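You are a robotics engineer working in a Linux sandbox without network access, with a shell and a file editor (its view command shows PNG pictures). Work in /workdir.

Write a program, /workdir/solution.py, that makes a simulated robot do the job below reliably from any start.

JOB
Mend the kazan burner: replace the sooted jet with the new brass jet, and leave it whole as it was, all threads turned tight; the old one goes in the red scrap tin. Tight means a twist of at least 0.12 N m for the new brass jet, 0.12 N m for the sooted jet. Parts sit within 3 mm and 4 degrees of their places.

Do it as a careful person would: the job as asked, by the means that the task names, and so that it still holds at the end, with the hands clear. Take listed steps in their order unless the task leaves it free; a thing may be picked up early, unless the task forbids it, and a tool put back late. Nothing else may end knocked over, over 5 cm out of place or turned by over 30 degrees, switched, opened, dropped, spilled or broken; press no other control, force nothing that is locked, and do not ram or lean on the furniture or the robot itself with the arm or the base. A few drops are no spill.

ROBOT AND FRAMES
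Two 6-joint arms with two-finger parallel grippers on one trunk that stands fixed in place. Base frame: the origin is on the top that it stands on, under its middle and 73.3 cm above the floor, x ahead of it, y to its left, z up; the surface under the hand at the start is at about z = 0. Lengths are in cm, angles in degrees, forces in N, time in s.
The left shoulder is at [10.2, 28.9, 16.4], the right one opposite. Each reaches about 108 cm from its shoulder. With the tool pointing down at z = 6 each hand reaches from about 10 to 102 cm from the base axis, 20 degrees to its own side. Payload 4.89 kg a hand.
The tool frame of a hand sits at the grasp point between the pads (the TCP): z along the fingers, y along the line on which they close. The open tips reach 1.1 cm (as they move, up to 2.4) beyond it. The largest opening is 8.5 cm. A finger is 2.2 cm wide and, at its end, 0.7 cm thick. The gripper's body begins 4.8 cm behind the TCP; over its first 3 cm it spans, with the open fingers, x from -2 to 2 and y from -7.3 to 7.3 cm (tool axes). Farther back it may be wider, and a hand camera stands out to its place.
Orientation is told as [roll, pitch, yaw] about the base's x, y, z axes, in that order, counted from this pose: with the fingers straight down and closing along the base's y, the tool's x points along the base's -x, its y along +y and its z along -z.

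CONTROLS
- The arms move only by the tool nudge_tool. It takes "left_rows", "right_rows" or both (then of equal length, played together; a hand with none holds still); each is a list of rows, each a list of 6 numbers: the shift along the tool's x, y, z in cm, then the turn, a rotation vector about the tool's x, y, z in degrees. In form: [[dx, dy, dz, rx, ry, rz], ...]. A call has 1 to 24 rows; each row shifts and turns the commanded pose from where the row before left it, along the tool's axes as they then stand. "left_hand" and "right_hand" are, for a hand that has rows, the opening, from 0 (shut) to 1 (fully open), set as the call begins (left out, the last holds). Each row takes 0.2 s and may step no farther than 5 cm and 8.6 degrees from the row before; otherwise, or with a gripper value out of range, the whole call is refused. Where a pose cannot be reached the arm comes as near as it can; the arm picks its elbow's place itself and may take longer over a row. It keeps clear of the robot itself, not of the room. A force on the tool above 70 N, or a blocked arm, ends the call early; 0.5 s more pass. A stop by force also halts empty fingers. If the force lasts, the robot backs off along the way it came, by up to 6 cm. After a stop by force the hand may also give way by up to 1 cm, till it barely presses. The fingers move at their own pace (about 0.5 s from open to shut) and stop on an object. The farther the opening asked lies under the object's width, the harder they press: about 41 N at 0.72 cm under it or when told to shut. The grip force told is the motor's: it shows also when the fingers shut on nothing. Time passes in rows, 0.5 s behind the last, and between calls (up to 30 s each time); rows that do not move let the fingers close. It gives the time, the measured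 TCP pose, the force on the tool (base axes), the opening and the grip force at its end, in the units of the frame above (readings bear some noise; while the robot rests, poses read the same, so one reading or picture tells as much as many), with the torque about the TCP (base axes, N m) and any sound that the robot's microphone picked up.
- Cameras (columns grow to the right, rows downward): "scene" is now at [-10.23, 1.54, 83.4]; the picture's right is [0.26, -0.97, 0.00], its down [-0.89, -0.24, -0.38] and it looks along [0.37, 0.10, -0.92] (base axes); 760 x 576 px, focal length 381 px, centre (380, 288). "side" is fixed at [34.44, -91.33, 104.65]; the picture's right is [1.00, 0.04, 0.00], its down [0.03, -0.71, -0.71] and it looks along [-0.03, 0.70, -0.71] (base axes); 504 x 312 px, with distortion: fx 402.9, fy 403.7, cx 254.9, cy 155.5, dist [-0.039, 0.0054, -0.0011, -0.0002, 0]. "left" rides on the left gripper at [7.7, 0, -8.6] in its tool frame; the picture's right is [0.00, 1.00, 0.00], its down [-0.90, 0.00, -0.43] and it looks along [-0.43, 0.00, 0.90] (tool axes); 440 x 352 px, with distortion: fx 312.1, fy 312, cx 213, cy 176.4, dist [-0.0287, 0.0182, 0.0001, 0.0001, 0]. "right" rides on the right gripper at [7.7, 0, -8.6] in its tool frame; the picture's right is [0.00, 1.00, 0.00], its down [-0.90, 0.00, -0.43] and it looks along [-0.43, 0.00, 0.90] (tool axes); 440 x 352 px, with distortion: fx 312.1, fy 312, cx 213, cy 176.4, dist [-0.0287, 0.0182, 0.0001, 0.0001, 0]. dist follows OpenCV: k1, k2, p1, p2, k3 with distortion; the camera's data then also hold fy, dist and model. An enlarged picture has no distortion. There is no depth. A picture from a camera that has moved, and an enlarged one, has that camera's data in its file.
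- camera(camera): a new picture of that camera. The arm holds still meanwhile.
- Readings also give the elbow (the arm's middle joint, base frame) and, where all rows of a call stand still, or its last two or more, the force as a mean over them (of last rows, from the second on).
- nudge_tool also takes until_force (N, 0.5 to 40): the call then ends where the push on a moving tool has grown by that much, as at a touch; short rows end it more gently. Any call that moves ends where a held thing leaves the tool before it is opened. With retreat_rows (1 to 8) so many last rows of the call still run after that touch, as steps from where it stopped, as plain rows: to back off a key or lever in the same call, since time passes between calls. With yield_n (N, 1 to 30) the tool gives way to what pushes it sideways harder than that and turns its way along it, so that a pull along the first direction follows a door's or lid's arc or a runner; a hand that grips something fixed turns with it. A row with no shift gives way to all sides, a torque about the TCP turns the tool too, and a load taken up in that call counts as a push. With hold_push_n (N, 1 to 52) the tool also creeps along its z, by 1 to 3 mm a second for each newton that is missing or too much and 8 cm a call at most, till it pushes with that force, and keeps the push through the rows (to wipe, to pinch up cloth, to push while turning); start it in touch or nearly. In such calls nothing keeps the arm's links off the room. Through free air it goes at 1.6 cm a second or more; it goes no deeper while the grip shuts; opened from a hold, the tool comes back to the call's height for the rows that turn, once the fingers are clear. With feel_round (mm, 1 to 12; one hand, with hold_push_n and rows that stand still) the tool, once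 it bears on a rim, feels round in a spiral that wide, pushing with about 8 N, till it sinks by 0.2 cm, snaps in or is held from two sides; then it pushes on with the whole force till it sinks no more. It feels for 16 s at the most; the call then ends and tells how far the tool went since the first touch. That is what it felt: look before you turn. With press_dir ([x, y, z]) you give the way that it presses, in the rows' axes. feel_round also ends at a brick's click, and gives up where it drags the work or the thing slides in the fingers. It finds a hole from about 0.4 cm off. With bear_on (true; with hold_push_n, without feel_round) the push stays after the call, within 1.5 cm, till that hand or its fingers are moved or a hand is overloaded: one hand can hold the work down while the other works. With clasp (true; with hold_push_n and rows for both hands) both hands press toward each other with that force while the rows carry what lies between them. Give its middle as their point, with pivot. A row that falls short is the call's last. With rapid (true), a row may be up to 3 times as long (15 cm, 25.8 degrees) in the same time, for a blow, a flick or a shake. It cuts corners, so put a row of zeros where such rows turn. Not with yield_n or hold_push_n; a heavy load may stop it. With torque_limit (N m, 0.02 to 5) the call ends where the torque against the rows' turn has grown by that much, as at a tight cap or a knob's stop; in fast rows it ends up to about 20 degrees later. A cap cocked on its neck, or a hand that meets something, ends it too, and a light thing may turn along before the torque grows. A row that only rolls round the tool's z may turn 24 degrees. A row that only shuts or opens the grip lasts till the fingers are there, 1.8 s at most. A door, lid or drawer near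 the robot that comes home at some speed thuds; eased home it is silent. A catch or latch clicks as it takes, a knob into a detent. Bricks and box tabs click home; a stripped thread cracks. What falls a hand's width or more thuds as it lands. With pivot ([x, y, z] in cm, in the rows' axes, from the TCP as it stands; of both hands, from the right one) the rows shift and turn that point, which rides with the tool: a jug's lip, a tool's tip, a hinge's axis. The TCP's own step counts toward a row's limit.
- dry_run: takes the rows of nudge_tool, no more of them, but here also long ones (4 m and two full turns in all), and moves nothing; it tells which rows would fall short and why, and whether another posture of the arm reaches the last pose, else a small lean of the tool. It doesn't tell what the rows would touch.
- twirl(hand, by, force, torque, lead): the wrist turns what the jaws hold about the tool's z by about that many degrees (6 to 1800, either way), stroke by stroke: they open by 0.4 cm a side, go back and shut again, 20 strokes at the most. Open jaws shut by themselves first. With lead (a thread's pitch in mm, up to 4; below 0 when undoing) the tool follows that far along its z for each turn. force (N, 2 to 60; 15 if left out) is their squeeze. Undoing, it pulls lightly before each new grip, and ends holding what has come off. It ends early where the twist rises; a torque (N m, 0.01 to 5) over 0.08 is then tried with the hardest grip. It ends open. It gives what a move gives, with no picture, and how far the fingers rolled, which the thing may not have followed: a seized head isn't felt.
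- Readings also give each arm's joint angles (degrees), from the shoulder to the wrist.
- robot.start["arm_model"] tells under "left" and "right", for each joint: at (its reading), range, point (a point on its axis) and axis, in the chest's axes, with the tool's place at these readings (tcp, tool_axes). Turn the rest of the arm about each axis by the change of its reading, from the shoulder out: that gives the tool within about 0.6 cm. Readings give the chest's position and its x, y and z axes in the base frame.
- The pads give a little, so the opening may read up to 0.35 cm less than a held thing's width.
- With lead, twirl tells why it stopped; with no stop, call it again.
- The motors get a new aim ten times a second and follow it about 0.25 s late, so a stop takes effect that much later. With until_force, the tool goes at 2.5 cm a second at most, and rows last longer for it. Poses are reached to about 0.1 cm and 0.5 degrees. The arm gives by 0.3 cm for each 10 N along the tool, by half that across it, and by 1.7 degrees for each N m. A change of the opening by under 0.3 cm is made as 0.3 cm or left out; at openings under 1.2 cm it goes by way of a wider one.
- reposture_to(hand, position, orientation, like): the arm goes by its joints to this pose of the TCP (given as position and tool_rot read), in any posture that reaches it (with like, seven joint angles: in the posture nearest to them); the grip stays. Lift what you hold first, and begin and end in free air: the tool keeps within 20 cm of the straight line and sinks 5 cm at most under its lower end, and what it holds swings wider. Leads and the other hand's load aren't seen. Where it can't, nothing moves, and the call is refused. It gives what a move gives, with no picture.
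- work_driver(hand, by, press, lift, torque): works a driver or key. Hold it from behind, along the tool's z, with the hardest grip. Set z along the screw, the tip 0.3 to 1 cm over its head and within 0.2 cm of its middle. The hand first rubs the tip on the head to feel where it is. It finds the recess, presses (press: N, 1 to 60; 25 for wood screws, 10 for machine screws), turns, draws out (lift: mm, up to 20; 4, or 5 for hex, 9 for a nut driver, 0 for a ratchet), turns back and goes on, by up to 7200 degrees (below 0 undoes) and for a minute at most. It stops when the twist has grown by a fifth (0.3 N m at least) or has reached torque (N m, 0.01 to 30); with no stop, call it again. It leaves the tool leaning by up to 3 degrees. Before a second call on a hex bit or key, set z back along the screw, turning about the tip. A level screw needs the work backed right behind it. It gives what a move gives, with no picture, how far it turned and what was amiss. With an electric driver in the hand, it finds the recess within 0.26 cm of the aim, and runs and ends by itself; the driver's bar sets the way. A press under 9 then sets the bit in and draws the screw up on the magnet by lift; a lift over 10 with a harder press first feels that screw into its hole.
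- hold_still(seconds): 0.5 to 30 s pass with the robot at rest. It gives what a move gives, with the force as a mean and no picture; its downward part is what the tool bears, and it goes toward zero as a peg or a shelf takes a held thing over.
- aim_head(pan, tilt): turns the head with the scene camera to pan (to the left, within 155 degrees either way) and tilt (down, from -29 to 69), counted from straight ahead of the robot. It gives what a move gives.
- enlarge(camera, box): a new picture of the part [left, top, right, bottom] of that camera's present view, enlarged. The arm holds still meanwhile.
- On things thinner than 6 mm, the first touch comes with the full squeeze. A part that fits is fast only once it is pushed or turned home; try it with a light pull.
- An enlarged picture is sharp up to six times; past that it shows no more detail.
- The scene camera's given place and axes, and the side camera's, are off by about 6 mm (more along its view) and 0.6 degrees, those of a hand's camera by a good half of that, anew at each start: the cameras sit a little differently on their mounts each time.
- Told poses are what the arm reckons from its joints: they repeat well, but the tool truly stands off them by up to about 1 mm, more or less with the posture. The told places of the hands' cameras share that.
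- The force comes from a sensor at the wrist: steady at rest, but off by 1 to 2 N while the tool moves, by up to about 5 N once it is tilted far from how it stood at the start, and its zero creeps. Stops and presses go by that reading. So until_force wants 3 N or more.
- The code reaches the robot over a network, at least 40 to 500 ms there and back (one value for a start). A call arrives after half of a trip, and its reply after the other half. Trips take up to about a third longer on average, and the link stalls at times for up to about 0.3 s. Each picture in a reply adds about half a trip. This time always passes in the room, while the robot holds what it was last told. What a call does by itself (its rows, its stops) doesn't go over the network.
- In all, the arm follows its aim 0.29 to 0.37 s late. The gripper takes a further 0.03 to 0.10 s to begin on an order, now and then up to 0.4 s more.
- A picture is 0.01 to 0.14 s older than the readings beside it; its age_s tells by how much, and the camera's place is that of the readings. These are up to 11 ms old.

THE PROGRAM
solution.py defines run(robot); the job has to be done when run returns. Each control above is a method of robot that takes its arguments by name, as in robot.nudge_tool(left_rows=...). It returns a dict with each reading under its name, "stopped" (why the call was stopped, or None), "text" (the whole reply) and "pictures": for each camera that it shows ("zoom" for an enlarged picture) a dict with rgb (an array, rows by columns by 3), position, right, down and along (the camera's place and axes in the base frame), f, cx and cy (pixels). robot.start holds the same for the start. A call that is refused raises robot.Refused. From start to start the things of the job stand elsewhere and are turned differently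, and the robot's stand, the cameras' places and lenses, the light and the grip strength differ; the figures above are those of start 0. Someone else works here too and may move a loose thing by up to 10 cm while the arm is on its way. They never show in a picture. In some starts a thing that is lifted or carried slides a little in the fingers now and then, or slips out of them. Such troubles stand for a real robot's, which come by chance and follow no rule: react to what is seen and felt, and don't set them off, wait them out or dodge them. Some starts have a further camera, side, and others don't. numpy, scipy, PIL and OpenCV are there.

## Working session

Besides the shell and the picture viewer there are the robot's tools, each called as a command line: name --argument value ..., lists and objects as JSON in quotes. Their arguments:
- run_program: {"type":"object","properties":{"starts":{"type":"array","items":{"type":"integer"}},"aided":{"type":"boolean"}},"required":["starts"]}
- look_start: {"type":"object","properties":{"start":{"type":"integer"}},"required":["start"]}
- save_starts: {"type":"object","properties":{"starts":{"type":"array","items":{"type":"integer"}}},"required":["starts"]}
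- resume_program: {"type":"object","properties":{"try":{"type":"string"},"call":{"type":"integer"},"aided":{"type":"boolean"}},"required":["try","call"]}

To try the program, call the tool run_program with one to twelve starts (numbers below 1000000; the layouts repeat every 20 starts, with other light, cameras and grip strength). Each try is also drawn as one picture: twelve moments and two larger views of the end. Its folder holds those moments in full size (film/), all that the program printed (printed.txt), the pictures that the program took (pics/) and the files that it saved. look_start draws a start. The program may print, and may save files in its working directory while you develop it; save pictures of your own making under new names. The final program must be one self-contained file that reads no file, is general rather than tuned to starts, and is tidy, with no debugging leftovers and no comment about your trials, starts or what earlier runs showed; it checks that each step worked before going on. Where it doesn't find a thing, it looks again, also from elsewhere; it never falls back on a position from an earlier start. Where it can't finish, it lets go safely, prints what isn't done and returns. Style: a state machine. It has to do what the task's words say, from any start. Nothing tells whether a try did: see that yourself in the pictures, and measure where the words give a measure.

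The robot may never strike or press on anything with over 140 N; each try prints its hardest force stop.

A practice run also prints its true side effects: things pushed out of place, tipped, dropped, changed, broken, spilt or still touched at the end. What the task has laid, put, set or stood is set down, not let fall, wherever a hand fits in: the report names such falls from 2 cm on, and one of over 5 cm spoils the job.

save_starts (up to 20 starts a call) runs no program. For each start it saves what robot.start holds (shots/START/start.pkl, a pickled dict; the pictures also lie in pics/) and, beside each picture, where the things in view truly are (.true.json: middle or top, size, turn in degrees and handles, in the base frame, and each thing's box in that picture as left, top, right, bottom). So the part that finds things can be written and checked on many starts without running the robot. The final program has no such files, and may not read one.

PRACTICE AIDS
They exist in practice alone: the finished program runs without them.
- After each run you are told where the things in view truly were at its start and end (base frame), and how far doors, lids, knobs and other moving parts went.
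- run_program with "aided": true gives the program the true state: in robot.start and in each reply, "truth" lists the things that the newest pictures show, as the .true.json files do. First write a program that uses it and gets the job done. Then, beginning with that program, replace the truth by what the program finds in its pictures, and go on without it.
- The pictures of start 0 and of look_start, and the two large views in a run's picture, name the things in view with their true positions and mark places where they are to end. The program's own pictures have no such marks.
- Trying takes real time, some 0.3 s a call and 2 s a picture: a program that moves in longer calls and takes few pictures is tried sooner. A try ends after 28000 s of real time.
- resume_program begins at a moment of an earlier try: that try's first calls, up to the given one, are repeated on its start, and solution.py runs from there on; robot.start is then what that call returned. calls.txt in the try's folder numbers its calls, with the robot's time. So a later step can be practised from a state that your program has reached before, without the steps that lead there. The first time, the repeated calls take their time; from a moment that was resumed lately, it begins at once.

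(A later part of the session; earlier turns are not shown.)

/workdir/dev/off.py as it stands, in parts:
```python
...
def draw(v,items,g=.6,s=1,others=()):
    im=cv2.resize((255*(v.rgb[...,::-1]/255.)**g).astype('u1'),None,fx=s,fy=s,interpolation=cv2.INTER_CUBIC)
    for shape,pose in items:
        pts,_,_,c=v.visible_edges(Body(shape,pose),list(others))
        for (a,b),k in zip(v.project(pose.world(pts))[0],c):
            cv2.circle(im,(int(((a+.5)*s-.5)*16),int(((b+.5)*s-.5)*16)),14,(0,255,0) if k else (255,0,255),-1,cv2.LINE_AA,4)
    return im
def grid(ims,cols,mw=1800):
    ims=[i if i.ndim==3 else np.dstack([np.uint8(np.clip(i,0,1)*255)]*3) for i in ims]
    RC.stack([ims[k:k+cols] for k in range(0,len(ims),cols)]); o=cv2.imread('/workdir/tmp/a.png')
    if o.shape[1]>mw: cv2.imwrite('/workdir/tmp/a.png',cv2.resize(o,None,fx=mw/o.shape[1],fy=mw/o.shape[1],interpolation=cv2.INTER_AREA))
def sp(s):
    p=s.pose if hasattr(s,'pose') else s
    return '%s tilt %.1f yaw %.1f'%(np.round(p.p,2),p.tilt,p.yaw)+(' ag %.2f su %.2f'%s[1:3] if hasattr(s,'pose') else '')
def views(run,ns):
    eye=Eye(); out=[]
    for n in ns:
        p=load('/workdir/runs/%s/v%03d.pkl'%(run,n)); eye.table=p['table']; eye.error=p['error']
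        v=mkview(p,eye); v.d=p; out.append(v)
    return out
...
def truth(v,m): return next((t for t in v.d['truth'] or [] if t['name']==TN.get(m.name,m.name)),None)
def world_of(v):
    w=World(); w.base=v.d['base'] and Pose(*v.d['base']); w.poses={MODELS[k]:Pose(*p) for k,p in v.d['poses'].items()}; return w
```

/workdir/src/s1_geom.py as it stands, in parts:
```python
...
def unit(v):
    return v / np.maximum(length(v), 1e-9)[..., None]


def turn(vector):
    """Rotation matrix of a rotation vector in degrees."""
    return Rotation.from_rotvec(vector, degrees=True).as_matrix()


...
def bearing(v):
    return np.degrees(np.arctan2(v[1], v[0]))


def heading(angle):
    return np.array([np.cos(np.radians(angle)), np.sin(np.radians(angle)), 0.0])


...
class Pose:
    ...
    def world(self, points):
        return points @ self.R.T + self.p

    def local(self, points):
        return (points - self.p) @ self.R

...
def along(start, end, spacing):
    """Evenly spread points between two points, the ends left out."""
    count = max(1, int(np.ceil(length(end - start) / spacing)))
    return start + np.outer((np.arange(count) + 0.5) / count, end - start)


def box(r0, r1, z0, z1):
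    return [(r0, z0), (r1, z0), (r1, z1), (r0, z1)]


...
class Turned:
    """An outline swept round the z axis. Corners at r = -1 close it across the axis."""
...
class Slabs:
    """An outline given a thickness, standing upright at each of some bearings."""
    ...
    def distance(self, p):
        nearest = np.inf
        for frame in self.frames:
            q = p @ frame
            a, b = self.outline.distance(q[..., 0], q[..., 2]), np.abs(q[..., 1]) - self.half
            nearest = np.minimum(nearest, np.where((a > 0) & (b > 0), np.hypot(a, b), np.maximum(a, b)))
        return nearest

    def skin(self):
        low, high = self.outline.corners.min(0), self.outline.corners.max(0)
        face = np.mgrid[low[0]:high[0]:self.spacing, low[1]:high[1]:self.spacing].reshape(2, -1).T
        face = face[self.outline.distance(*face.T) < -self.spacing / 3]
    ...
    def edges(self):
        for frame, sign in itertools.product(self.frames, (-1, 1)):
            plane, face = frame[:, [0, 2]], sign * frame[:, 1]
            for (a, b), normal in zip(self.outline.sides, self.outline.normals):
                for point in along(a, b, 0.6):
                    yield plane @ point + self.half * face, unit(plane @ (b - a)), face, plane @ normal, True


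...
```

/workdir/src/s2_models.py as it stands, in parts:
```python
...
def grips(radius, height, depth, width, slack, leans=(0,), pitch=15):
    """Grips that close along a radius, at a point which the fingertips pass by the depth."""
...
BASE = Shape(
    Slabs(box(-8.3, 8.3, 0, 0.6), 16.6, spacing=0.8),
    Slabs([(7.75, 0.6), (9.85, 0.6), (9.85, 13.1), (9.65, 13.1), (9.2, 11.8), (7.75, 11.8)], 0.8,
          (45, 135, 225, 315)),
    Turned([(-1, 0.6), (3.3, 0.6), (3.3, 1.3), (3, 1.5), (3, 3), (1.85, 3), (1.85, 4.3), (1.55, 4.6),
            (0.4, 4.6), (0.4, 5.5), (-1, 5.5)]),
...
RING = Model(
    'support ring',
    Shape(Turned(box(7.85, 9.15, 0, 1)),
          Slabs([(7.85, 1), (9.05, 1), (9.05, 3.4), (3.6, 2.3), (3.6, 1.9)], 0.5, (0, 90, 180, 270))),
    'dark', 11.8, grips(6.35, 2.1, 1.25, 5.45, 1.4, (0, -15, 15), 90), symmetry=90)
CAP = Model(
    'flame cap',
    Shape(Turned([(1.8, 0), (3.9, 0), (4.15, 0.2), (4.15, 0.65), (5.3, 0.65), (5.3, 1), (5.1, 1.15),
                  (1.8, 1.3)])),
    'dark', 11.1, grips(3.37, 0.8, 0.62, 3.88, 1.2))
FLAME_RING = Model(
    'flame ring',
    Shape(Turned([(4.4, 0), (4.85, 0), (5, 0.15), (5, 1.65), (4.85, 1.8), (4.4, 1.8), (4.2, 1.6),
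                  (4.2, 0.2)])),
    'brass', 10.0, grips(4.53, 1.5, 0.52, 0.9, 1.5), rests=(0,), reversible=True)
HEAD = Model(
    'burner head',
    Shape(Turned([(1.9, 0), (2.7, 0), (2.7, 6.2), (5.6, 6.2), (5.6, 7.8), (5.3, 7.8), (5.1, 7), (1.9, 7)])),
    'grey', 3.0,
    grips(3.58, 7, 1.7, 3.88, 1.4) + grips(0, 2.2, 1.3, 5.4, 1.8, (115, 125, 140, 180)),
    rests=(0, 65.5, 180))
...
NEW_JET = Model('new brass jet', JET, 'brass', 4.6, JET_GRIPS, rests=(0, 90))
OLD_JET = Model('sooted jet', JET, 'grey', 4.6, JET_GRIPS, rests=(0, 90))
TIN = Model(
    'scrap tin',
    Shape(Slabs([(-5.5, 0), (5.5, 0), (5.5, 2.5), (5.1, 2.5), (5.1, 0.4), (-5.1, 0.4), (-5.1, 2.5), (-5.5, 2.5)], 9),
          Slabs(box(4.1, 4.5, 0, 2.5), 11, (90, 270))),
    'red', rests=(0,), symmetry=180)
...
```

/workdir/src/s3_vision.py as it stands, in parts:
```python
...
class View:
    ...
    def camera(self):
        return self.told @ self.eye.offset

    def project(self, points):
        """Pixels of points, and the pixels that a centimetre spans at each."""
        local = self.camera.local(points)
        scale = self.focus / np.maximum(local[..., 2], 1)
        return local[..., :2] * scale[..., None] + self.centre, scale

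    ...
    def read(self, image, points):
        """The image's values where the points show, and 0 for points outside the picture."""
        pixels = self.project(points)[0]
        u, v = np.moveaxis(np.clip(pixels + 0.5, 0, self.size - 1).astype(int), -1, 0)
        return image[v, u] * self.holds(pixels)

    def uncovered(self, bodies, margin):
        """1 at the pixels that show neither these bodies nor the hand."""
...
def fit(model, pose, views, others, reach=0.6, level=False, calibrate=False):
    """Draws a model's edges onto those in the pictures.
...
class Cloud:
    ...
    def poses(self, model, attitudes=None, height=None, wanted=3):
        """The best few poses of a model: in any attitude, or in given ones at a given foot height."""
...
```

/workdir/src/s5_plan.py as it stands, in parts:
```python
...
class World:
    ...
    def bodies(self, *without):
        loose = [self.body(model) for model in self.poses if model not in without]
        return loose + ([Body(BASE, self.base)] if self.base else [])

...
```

View /workdir/tmp/a.png

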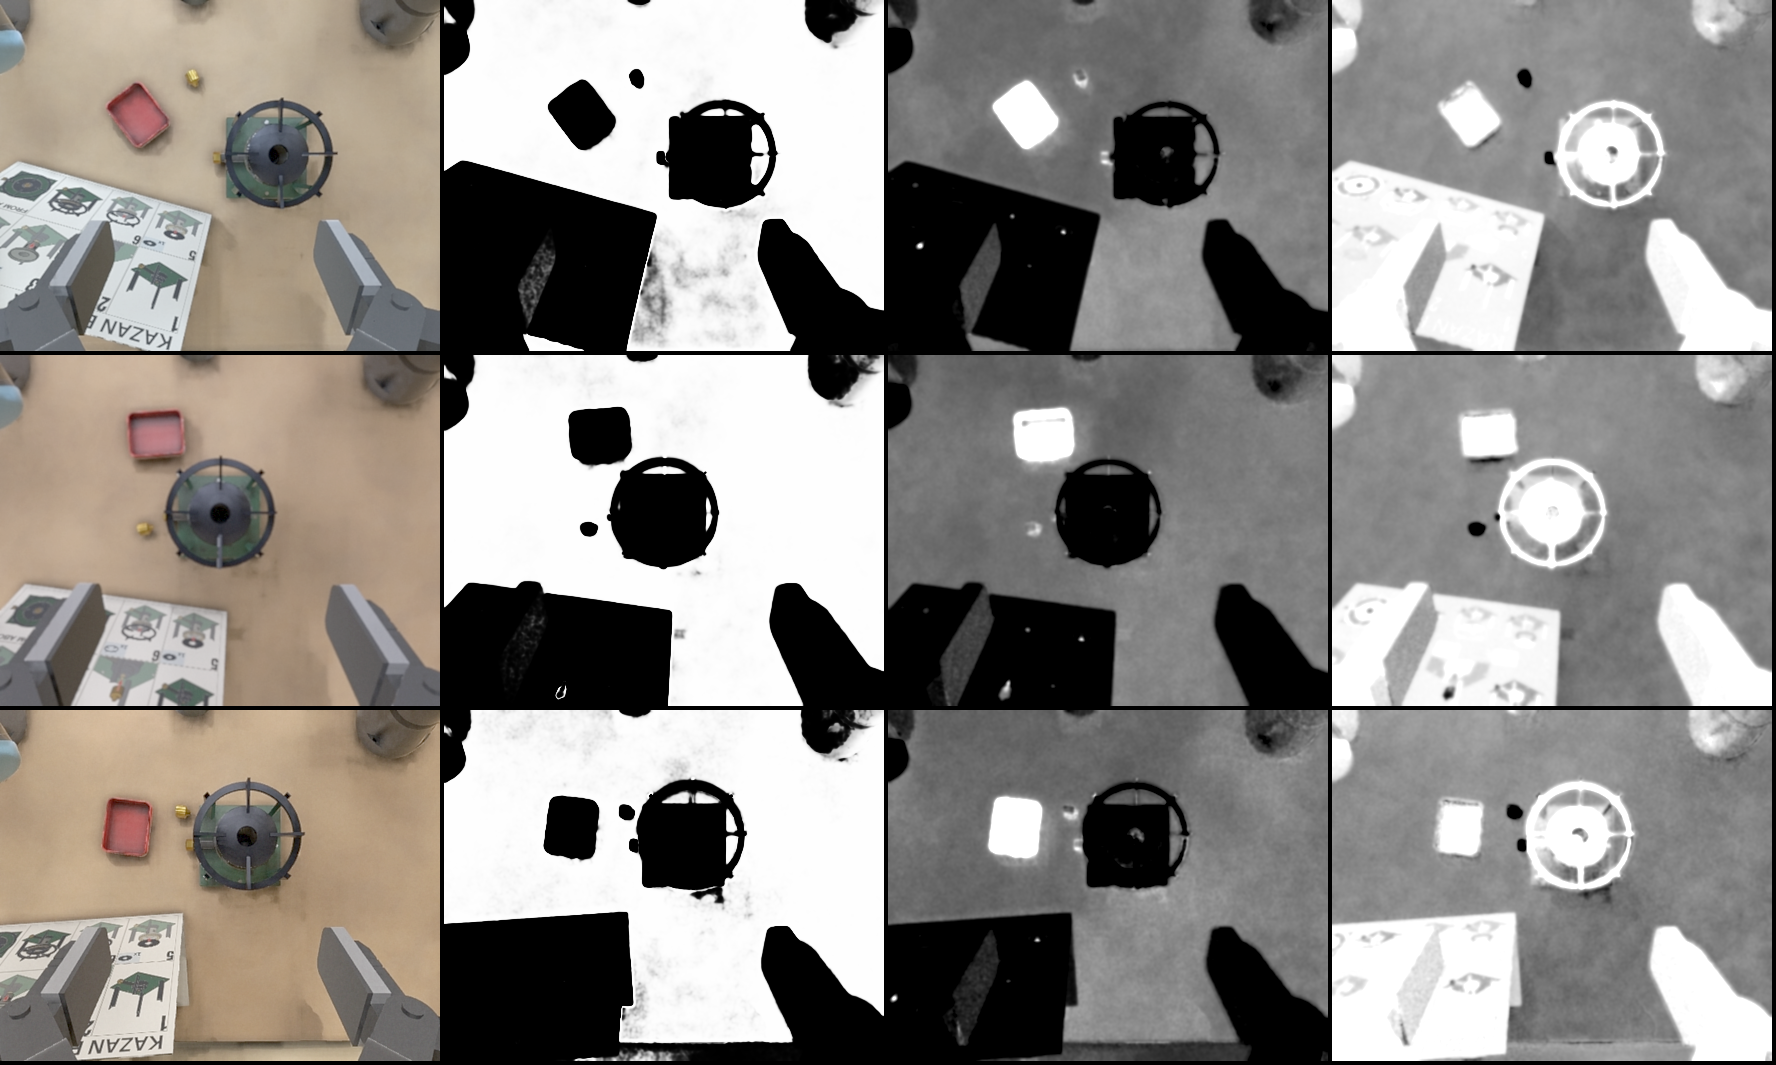

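```bash
cd /workdir && cat > tmp/a.py <<'EOF'
exec(open('dev/off.py').read())
vs=views('021_start0',[0,1,2,8]); w=world_of(vs[3]); bodies=w.bodies(); vs=vs[:3]
print({m.name:sp(p) for m,p in w.poses.items()})
cells = np.moveaxis(np.mgrid[-10:100, -70:100, 0:1], 0, -1)[:, :, 0]
ims=[]
for view in vs:
    o=view.uncovered(bodies,.8)
    ims.append(cv2.resize(np.uint8(255*np.dstack([view.read(view.share['table']*o,cells)>.5,view.read(o,cells)>0,view.read(view.uncovered([],.5),cells)>0])),None,fx=3,fy=3,interpolation=0))
ims+=[v.uncovered(bodies,.8) for v in vs]
grid(ims,3)
EOF
python3 tmp/a.py
```

```text
{'sooted jet': '[36.98 15.08  4.6 ] tilt 0.0 yaw -90.0', 'burner head': '[36.98 15.08  3.  ] tilt 0.0 yaw -90.0', 'flame ring': '[36.98 15.08 10.  ] tilt 0.0 yaw -90.0', 'flame cap': '[36.98 15.08 11.1 ] tilt 0.0 yaw -90.0', 'support ring': '[36.98 15.08 11.8 ] tilt 0.0 yaw -90.0', 'scrap tin': '[ 27.56 -11.85  -1.32] tilt 21.4 yaw 38.5', 'new brass jet': '[19.47 -1.09  1.36] tilt 98.0 yaw 29.3'}
```

View /workdir/tmp/a.png

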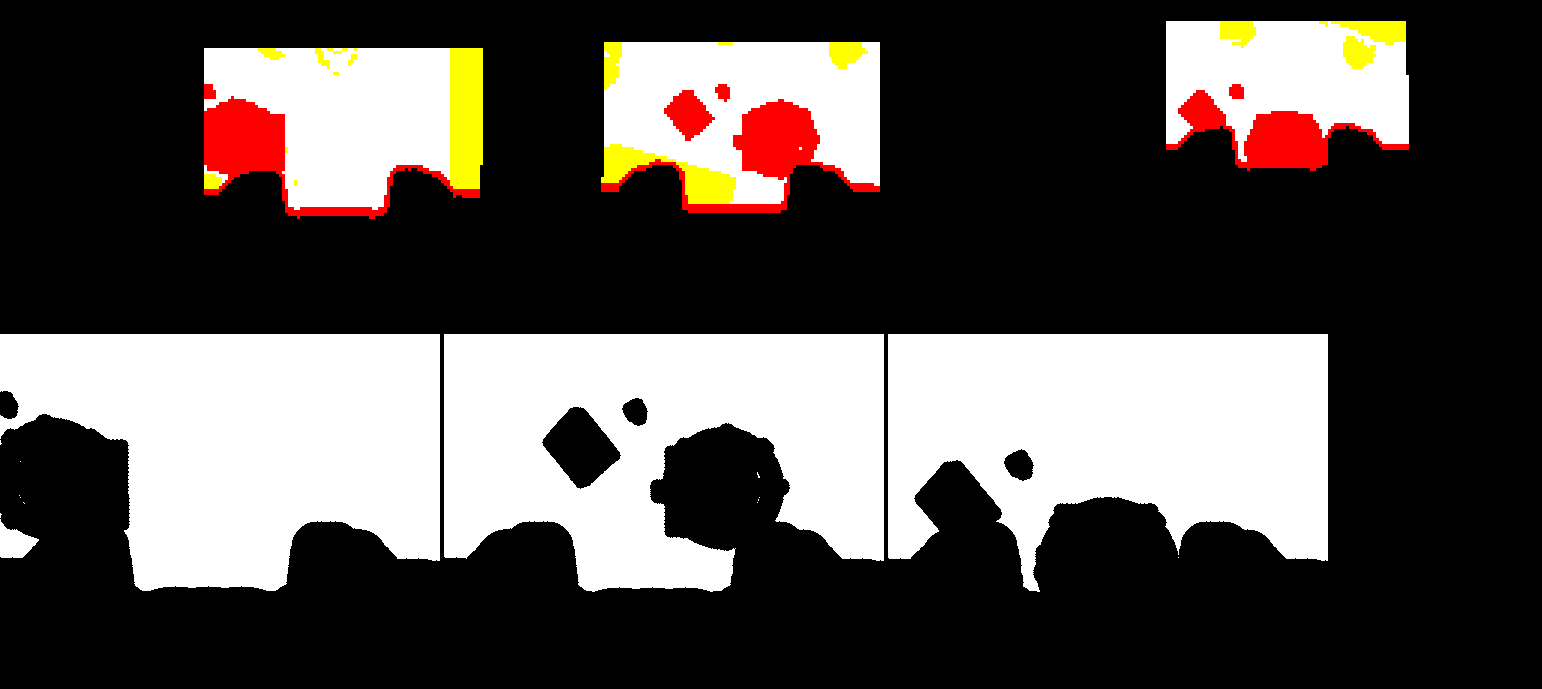

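```bash
cd /workdir && cat > tmp/a.py <<'EOF'
exec(open('dev/off.py').read())
ims=[]
for m,ns in ((FLAME_RING,(43,45)),(HEAD,(39,41)),(CAP,(47,49))):
    for v in views('021_start0',ns):
        t=truth(v,m); w=world_of(v); pose=Pose((t['centre'][0]+.03,t['centre'][1]+.11,t['foot_top_z'][0]))
        ims.append(draw(v,[(m.shape,pose)],s=1.8,others=w.bodies(m))[40:-40,100:-100])
grid([ims[k] for k in (0,2,4,1,3,5)],3)
EOF
python3 tmp/a.py
```

```text
(no output)
```

View /workdir/tmp/a.png

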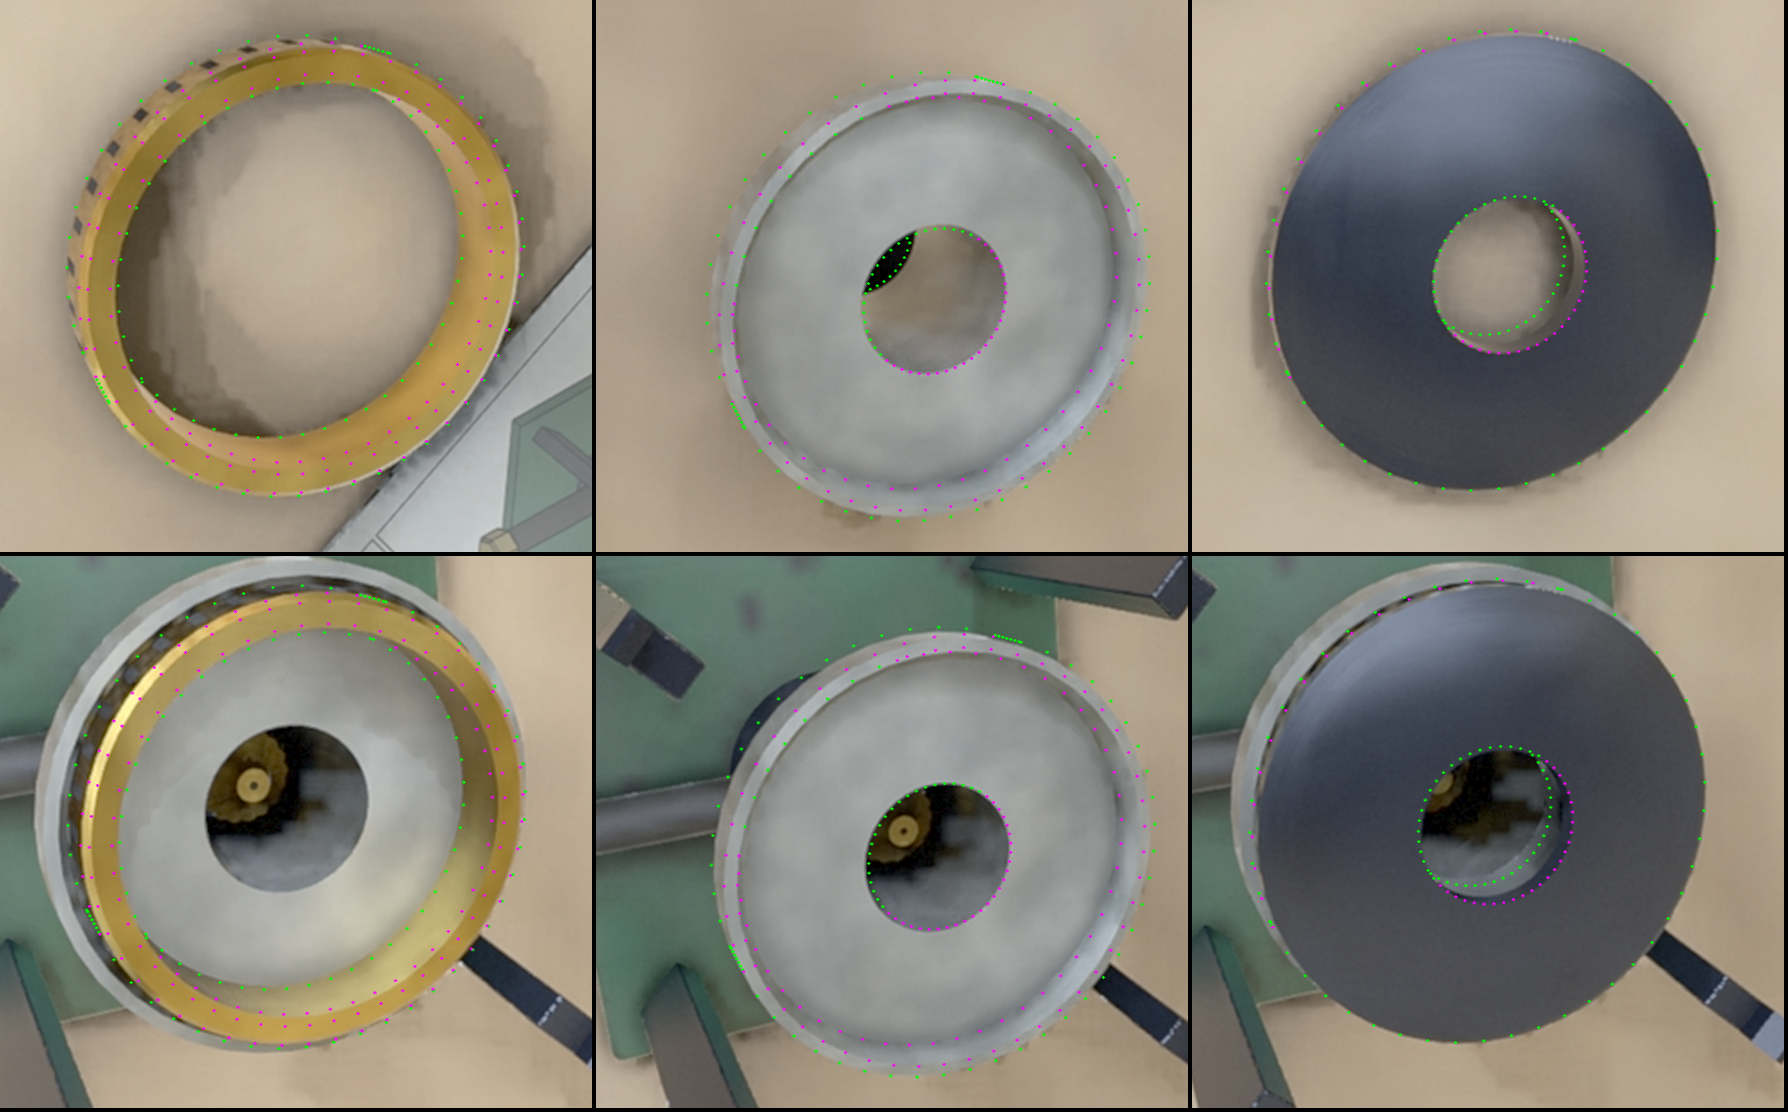

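```bash
cd /workdir && cat > dev/prof.py <<'EOF'
exec(open('dev/off.py').read())
def profile(m,items,rr,zz,S=110):
    R,Zz=np.meshgrid(np.arange(*rr,.02),np.arange(*zz,.02)); acc=np.zeros(R.shape+(3,)); cnt=np.zeros(3)
    for v,pose in items:
        gy,gx=np.gradient(v.tone,axis=(0,1)); G=np.sqrt((gx**2+gy**2).sum(-1)); G=np.minimum(G,.5)
        toward=bearing(pose.local(v.camera.p))
        for k,sec in enumerate((range(-30,31,4),list(range(70,111,5))+list(range(-110,-69,5)),range(150,211,4))):
            for a in sec:
                P=pose.world(R[...,None]*heading(toward+a)+Zz[...,None]*Z)
                acc[...,k]+=cv2.remap(G,np.float32(v.project(P)[0]),None,cv2.INTER_LINEAR); cnt[k]+=1
    acc/=cnt; im=np.uint8(np.clip(acc/np.percentile(acc,99.5,axis=(0,1)),0,1)**.8*255)[::-1]
    im=cv2.resize(im,None,fx=S*.02,fy=S*.02)
    f=lambda r,z:(int((r-rr[0])*S),int((zz[1]-z)*S))
    for r in np.arange(np.ceil(rr[0]*2)/2,rr[1],.5):
        cv2.putText(im,'%.1f'%r,(f(r,0)[0]-10,12),0,.35,(255,255,255))
        for z in np.arange(np.ceil(zz[0]*2)/2,zz[1],.5): cv2.circle(im,f(r,z),1,(0,255,255),-1); cv2.putText(im,'%.1f'%z,(0,f(r,z)[1]+4),0,.35,(255,255,255))
    cv2.polylines(im,[np.int32([f(*c) for c in m.shape.pieces[0].outline.corners])],True,(255,255,255),1)
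    return im
def items(m,L):
    out=[]
    for run,ns,b in L:
        for k in range(0,len(ns),2):
            vs=views(run,ns[k:k+2]); t=truth(vs[0],m); pose=Pose((t['centre'][0]+b[0],t['centre'][1]+b[1],t['foot_top_z'][0]))
            pose=fit(m,pose,vs,world_of(vs[0]).bodies(m),.2,level=True).pose
            out+=[(v,pose) for v in vs]
    return out
EOF
cat > tmp/a.py <<'EOF'
exec(open('dev/prof.py').read())
A,B=('021_start0',(.03,.11)),('021_start4',(.05,-.17))
def L(a,b): return [(A[0],a,A[1]),(B[0],b,B[1])]
ims=[profile(FLAME_RING,items(FLAME_RING,L([16,17,18,19,43,44,45,46],[16,17])),(3.2,6),(-.6,2.6)),
profile(HEAD,items(HEAD,L([20,21,39,40,41,42],[18,19])),(1.2,6.4),(5.4,8.6)),
profile(CAP,items(CAP,L([14,15,47,48,49,50],[14,15])),(1,6),(-.8,2.4)),
profile(RING,items(RING,L([12,13,51,52,53,54],[12,13])),(7,10),(-1,2.2)),
profile(NEW_JET,items(NEW_JET,L([33,34],[])),(-.3,2),(-.3,3.5),200)]
grid(ims,4)
EOF
python3 tmp/a.py
```

```text
(no output)
```

View /workdir/tmp/a.png

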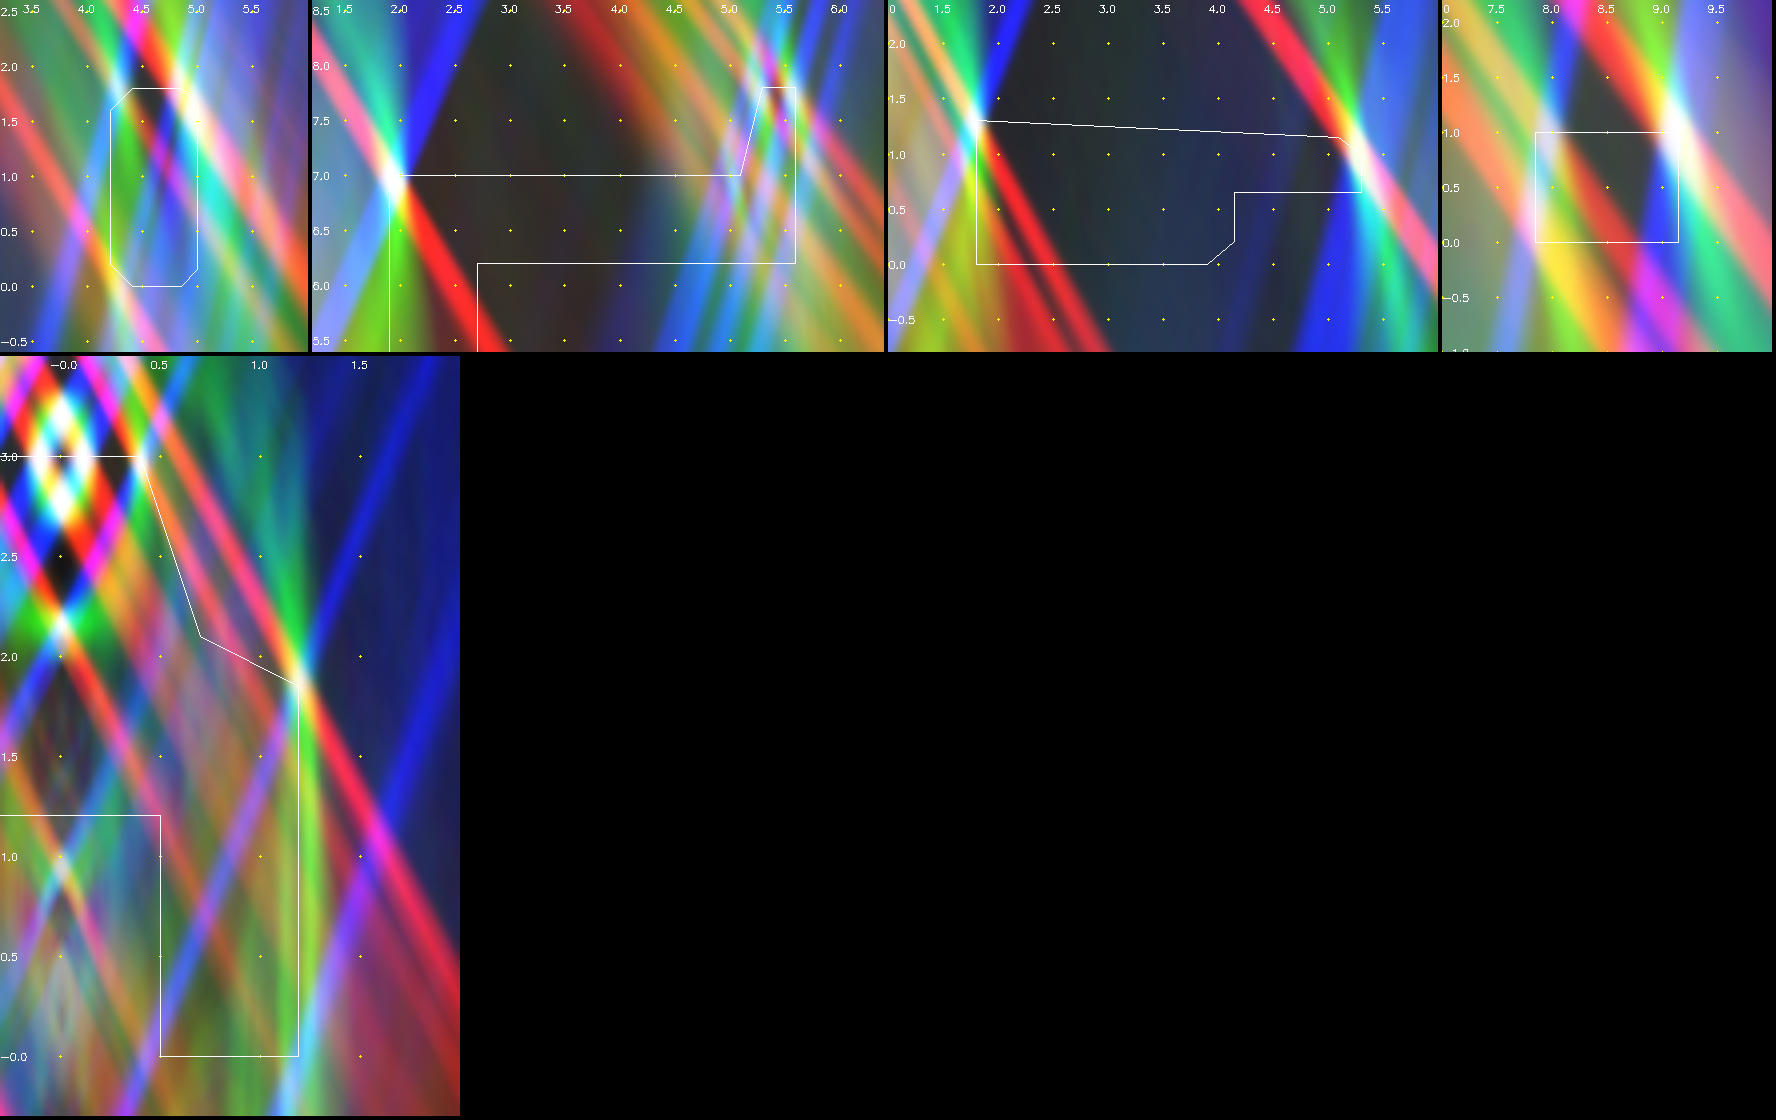

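```bash
cd /workdir && python3 - <<'EOF'
import re
def sub(f,a,b,n=1):
    s=open(f).read(); assert s.count(a)>=1,(f,a); open(f,'w').write(s.replace(a,b) if n==0 else s.replace(a,b,n))
g='src/s1_geom.py'
sub(g,'''        for frame, sign in itertools.product(self.frames, (-1, 1)):
            plane, face = frame[:, [0, 2]], sign * frame[:, 1]
            for (a, b), normal in zip(self.outline.sides, self.outline.normals):
                for point in along(a, b, 0.6):
                    yield plane @ point + self.half * face, unit(plane @ (b - a)), face, plane @ normal, True
''','''        for frame in self.frames:
            plane, across = frame[:, [0, 2]], frame[:, 1]
            normals = self.outline.normals @ plane.T
            for k, (a, b) in enumerate(np.array(self.outline.sides) @ plane.T):
                for face, point in itertools.product((across, -across), along(a, b, 0.6)):
                    yield point + self.half * face, unit(b - a), face, normals[k], True
                for point in along(a - self.half * across, a + self.half * across, 0.6):
                    yield point, across, normals[k - 1], normals[k], True
''')
m='src/s2_models.py'
sub(m,"Turned(box(7.85, 9.15, 0, 1))","Turned(box(7.97, 9.17, 0, 1))")
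sub(m,"[(7.85, 1), (9.05, 1)","[(7.97, 1), (9.05, 1)")
sub(m,'''Turned([(1.8, 0), (3.9, 0), (4.15, 0.2), (4.15, 0.65), (5.3, 0.65), (5.3, 1), (5.1, 1.15),
                  (1.8, 1.3)])''','''Turned([(1.8, 0.7), (3.5, 0.7), (3.5, 0), (3.9, 0), (4.2, 0.3), (4.2, 0.7), (5.3, 0.7), (5.3, 0.95),
                  (3.5, 1.22), (1.8, 1.3)])''')
sub(m,'''Turned([(4.4, 0), (4.85, 0), (5, 0.15), (5, 1.65), (4.85, 1.8), (4.4, 1.8), (4.2, 1.6),
                  (4.2, 0.2)])''','''Turned([(4.3, 0), (4.87, 0), (5, 0.15), (5, 1.65), (4.87, 1.8), (4.3, 1.8)])''')
sub(m,"grips(4.53, 1.5, 0.52, 0.9, 1.5)","grips(4.58, 1.5, 0.52, 0.84, 1.5)")
sub(m,'''Turned([(1.9, 0), (2.7, 0), (2.7, 6.2), (5.6, 6.2), (5.6, 7.8), (5.3, 7.8), (5.1, 7), (1.9, 7)])''',
'''Turned([(1.97, 0), (2.7, 0), (2.7, 6.2), (5.4, 6.2), (5.58, 6.6), (5.54, 7.8), (5.25, 7.8), (5.1, 7),
                  (1.97, 7)])''')
sub(m,'''Slabs([(-5.5, 0), (5.5, 0), (5.5, 2.5), (5.1, 2.5), (5.1, 0.4), (-5.1, 0.4), (-5.1, 2.5), (-5.5, 2.5)], 9),
          Slabs(box(4.1, 4.5, 0, 2.5), 11, (90, 270))),''','''Slabs(box(5.2, 5.5, 0, 2.5), 8.4, (0, 180)), Slabs(box(4.2, 4.5, 0, 2.5), 10.4, (90, 270)),
          Slabs(box(-5.2, 5.2, 0, 0.4), 8.4)),''')
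EOF
cat > tmp/a.py <<'EOF'
exec(open('dev/off.py').read())
for run,L in (('021_start0',((FLAME_RING,(16,18,43,45)),(HEAD,(20,39,41)),(CAP,(14,47,49)),(RING,(12,51,53)),(TIN,(22,27)),(OLD_JET,(29,31)),(NEW_JET,(33,35,37)))),('021_start4',((FLAME_RING,(16,)),(HEAD,(18,)),(CAP,(14,)),(RING,(12,)),(TIN,(20,25)),(OLD_JET,(27,))))):
    vs=views(run,range(3,8)); vs[0].eye.error=np.zeros(6); t=truth(vs[0],RING)
    s=fit(RING,Pose((*t['centre'][:2],11.8),turn(-90*Z)),vs,[],1.0,level=True,calibrate=True); E=vs[0].eye.error
    print(run,sp(s),E[:3].round(2),np.degrees(E[3:]).round(2))
    for m,ns in L:
        for n in ns:
            vs=views(run,(n,n+1)); vs[0].eye.error=E; t=truth(vs[0],m); w=world_of(vs[0])
            if m is OLD_JET and n==31: w.poses[TIN]=Pose((28.2,-11.4,0),turn(38*Z))
            pose=Pose((*t['centre'][:2],t['foot_top_z'][0]),turn(t['yaw']*Z))
            s=fit(m,pose,vs,w.bodies(m),.7); print('  ',m.name,n,(s.pose.world(m.shape.middle)-pose.world(m.shape.middle)).round(2),'tilt %.1f ag %.2f su %.2f'%(s.pose.tilt,*s[1:]))
EOF
python3 tmp/a.py
```

```text
021_start0 [36.98 15.09 11.8 ] tilt 0.0 yaw -90.0 ag 0.84 su 0.74 [-0.02  0.18 -0.86] [-0.23  0.06  0.  ]
   flame ring 16 [ 0.09  0.11 -0.13] tilt 0.2 ag 0.85 su 0.69
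   flame ring 18 [ 0.06  0.07 -0.15] tilt 0.2 ag 0.89 su 0.70
   flame ring 43 [ 0.04  0.08 -0.08] tilt 0.2 ag 0.89 su 0.69
   flame ring 45 [-0.    0.12 -0.1 ] tilt 0.4 ag 0.84 su 0.68
   burner head 20 [-0.    0.08 -0.01] tilt 0.7 ag 0.94 su 0.82
   burner head 39 [0.01 0.08 0.02] tilt 0.3 ag 0.82 su 0.76
   burner head 41 [ 0.1   0.07 -0.02] tilt 0.6 ag 0.94 su 0.81
   flame cap 14 [0.02 0.11 0.05] tilt 0.5 ag 0.90 su 0.88
   flame cap 47 [0.07 0.07 0.07] tilt 0.4 ag 0.79 su 0.61
   flame cap 49 [ 0.08  0.15 -0.01] tilt 0.7 ag 0.91 su 0.89
   support ring 12 [ 0.    0.11 -0.03] tilt 0.1 ag 0.84 su 0.75
   support ring 51 [-0.02  0.02 -0.03] tilt 0.3 ag 0.70 su 0.56
   support ring 53 [ 0.03  0.12 -0.05] tilt 0.1 ag 0.80 su 0.73
   scrap tin 22 [ 0.09  0.14 -0.14] tilt 3.6 ag 0.50 su 0.50
   scrap tin 27 [ 0.02  0.09 -0.27] tilt 1.7 ag 0.52 su 0.49
   sooted jet 29 [-0.06  0.11  0.29] tilt 6.1 ag 0.66 su 0.52
   sooted jet 31 [0.03 0.05 0.04] tilt 1.8 ag 0.71 su 0.52
   new brass jet 33 [ 0.04  0.04 -0.02] tilt 0.4 ag 0.91 su 0.81
   new brass jet 35 [0.05 0.12 0.05] tilt 7.9 ag 0.70 su 0.58
   new brass jet 37 [0.04 0.13 0.07] tilt 6.8 ag 0.66 su 0.56
021_start4 [37.04  4.81 11.8 ] tilt 0.0 yaw -90.5 ag 0.81 su 0.71 [-0.09  0.04  0.28] [ 0.15 -0.09 -0.02]
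   flame ring 16 [ 0.06 -0.21 -0.07] tilt 0.2 ag 0.83 su 0.70
   burner head 18 [ 0.12 -0.17  0.01] tilt 1.5 ag 0.86 su 0.76
   flame cap 14 [ 0.04 -0.19  0.01] tilt 0.8 ag 0.92 su 0.88
   support ring 12 [ 0.07 -0.16 -0.05] tilt 0.4 ag 0.74 su 0.68
   scrap tin 20 [ 0.21 -0.17 -0.28] tilt 2.2 ag 0.56 su 0.53
   scrap tin 25 [ 0.14 -0.24 -0.35] tilt 3.4 ag 0.59 su 0.53
   sooted jet 27 [-0.01  0.04  0.61] tilt 5.3 ag 0.63 su 0.50
```

```bash
cd /workdir && cat > tmp/a.py <<'EOF'
exec(open('dev/off.py').read())
ims=[]
for m,ns in ((NEW_JET,(37,38)),(OLD_JET,(29,)),(TIN,(22,))):
    for v in views('021_start0',ns):
        t=truth(v,m); w=world_of(v); pose=Pose((t['centre'][0]+.03,t['centre'][1]+.11,t['foot_top_z'][0]),turn(t['yaw']*Z))
        ims.append(draw(v,[(m.shape,pose)]+[(BASE,w.base+[.05,.03,0])]*(m is not TIN),s=1.8,others=w.bodies(m) if m is not TIN else [])[20:-20,100:-100])
        ims.append(cv2.resize(v.share[m.colour],None,fx=1.8,fy=1.8)[20:-20,100:-100])
grid([ims[k] for k in (0,2,4,6,1,3,5,7)],4)
EOF
python3 tmp/a.py
```

```text
(no output)
```

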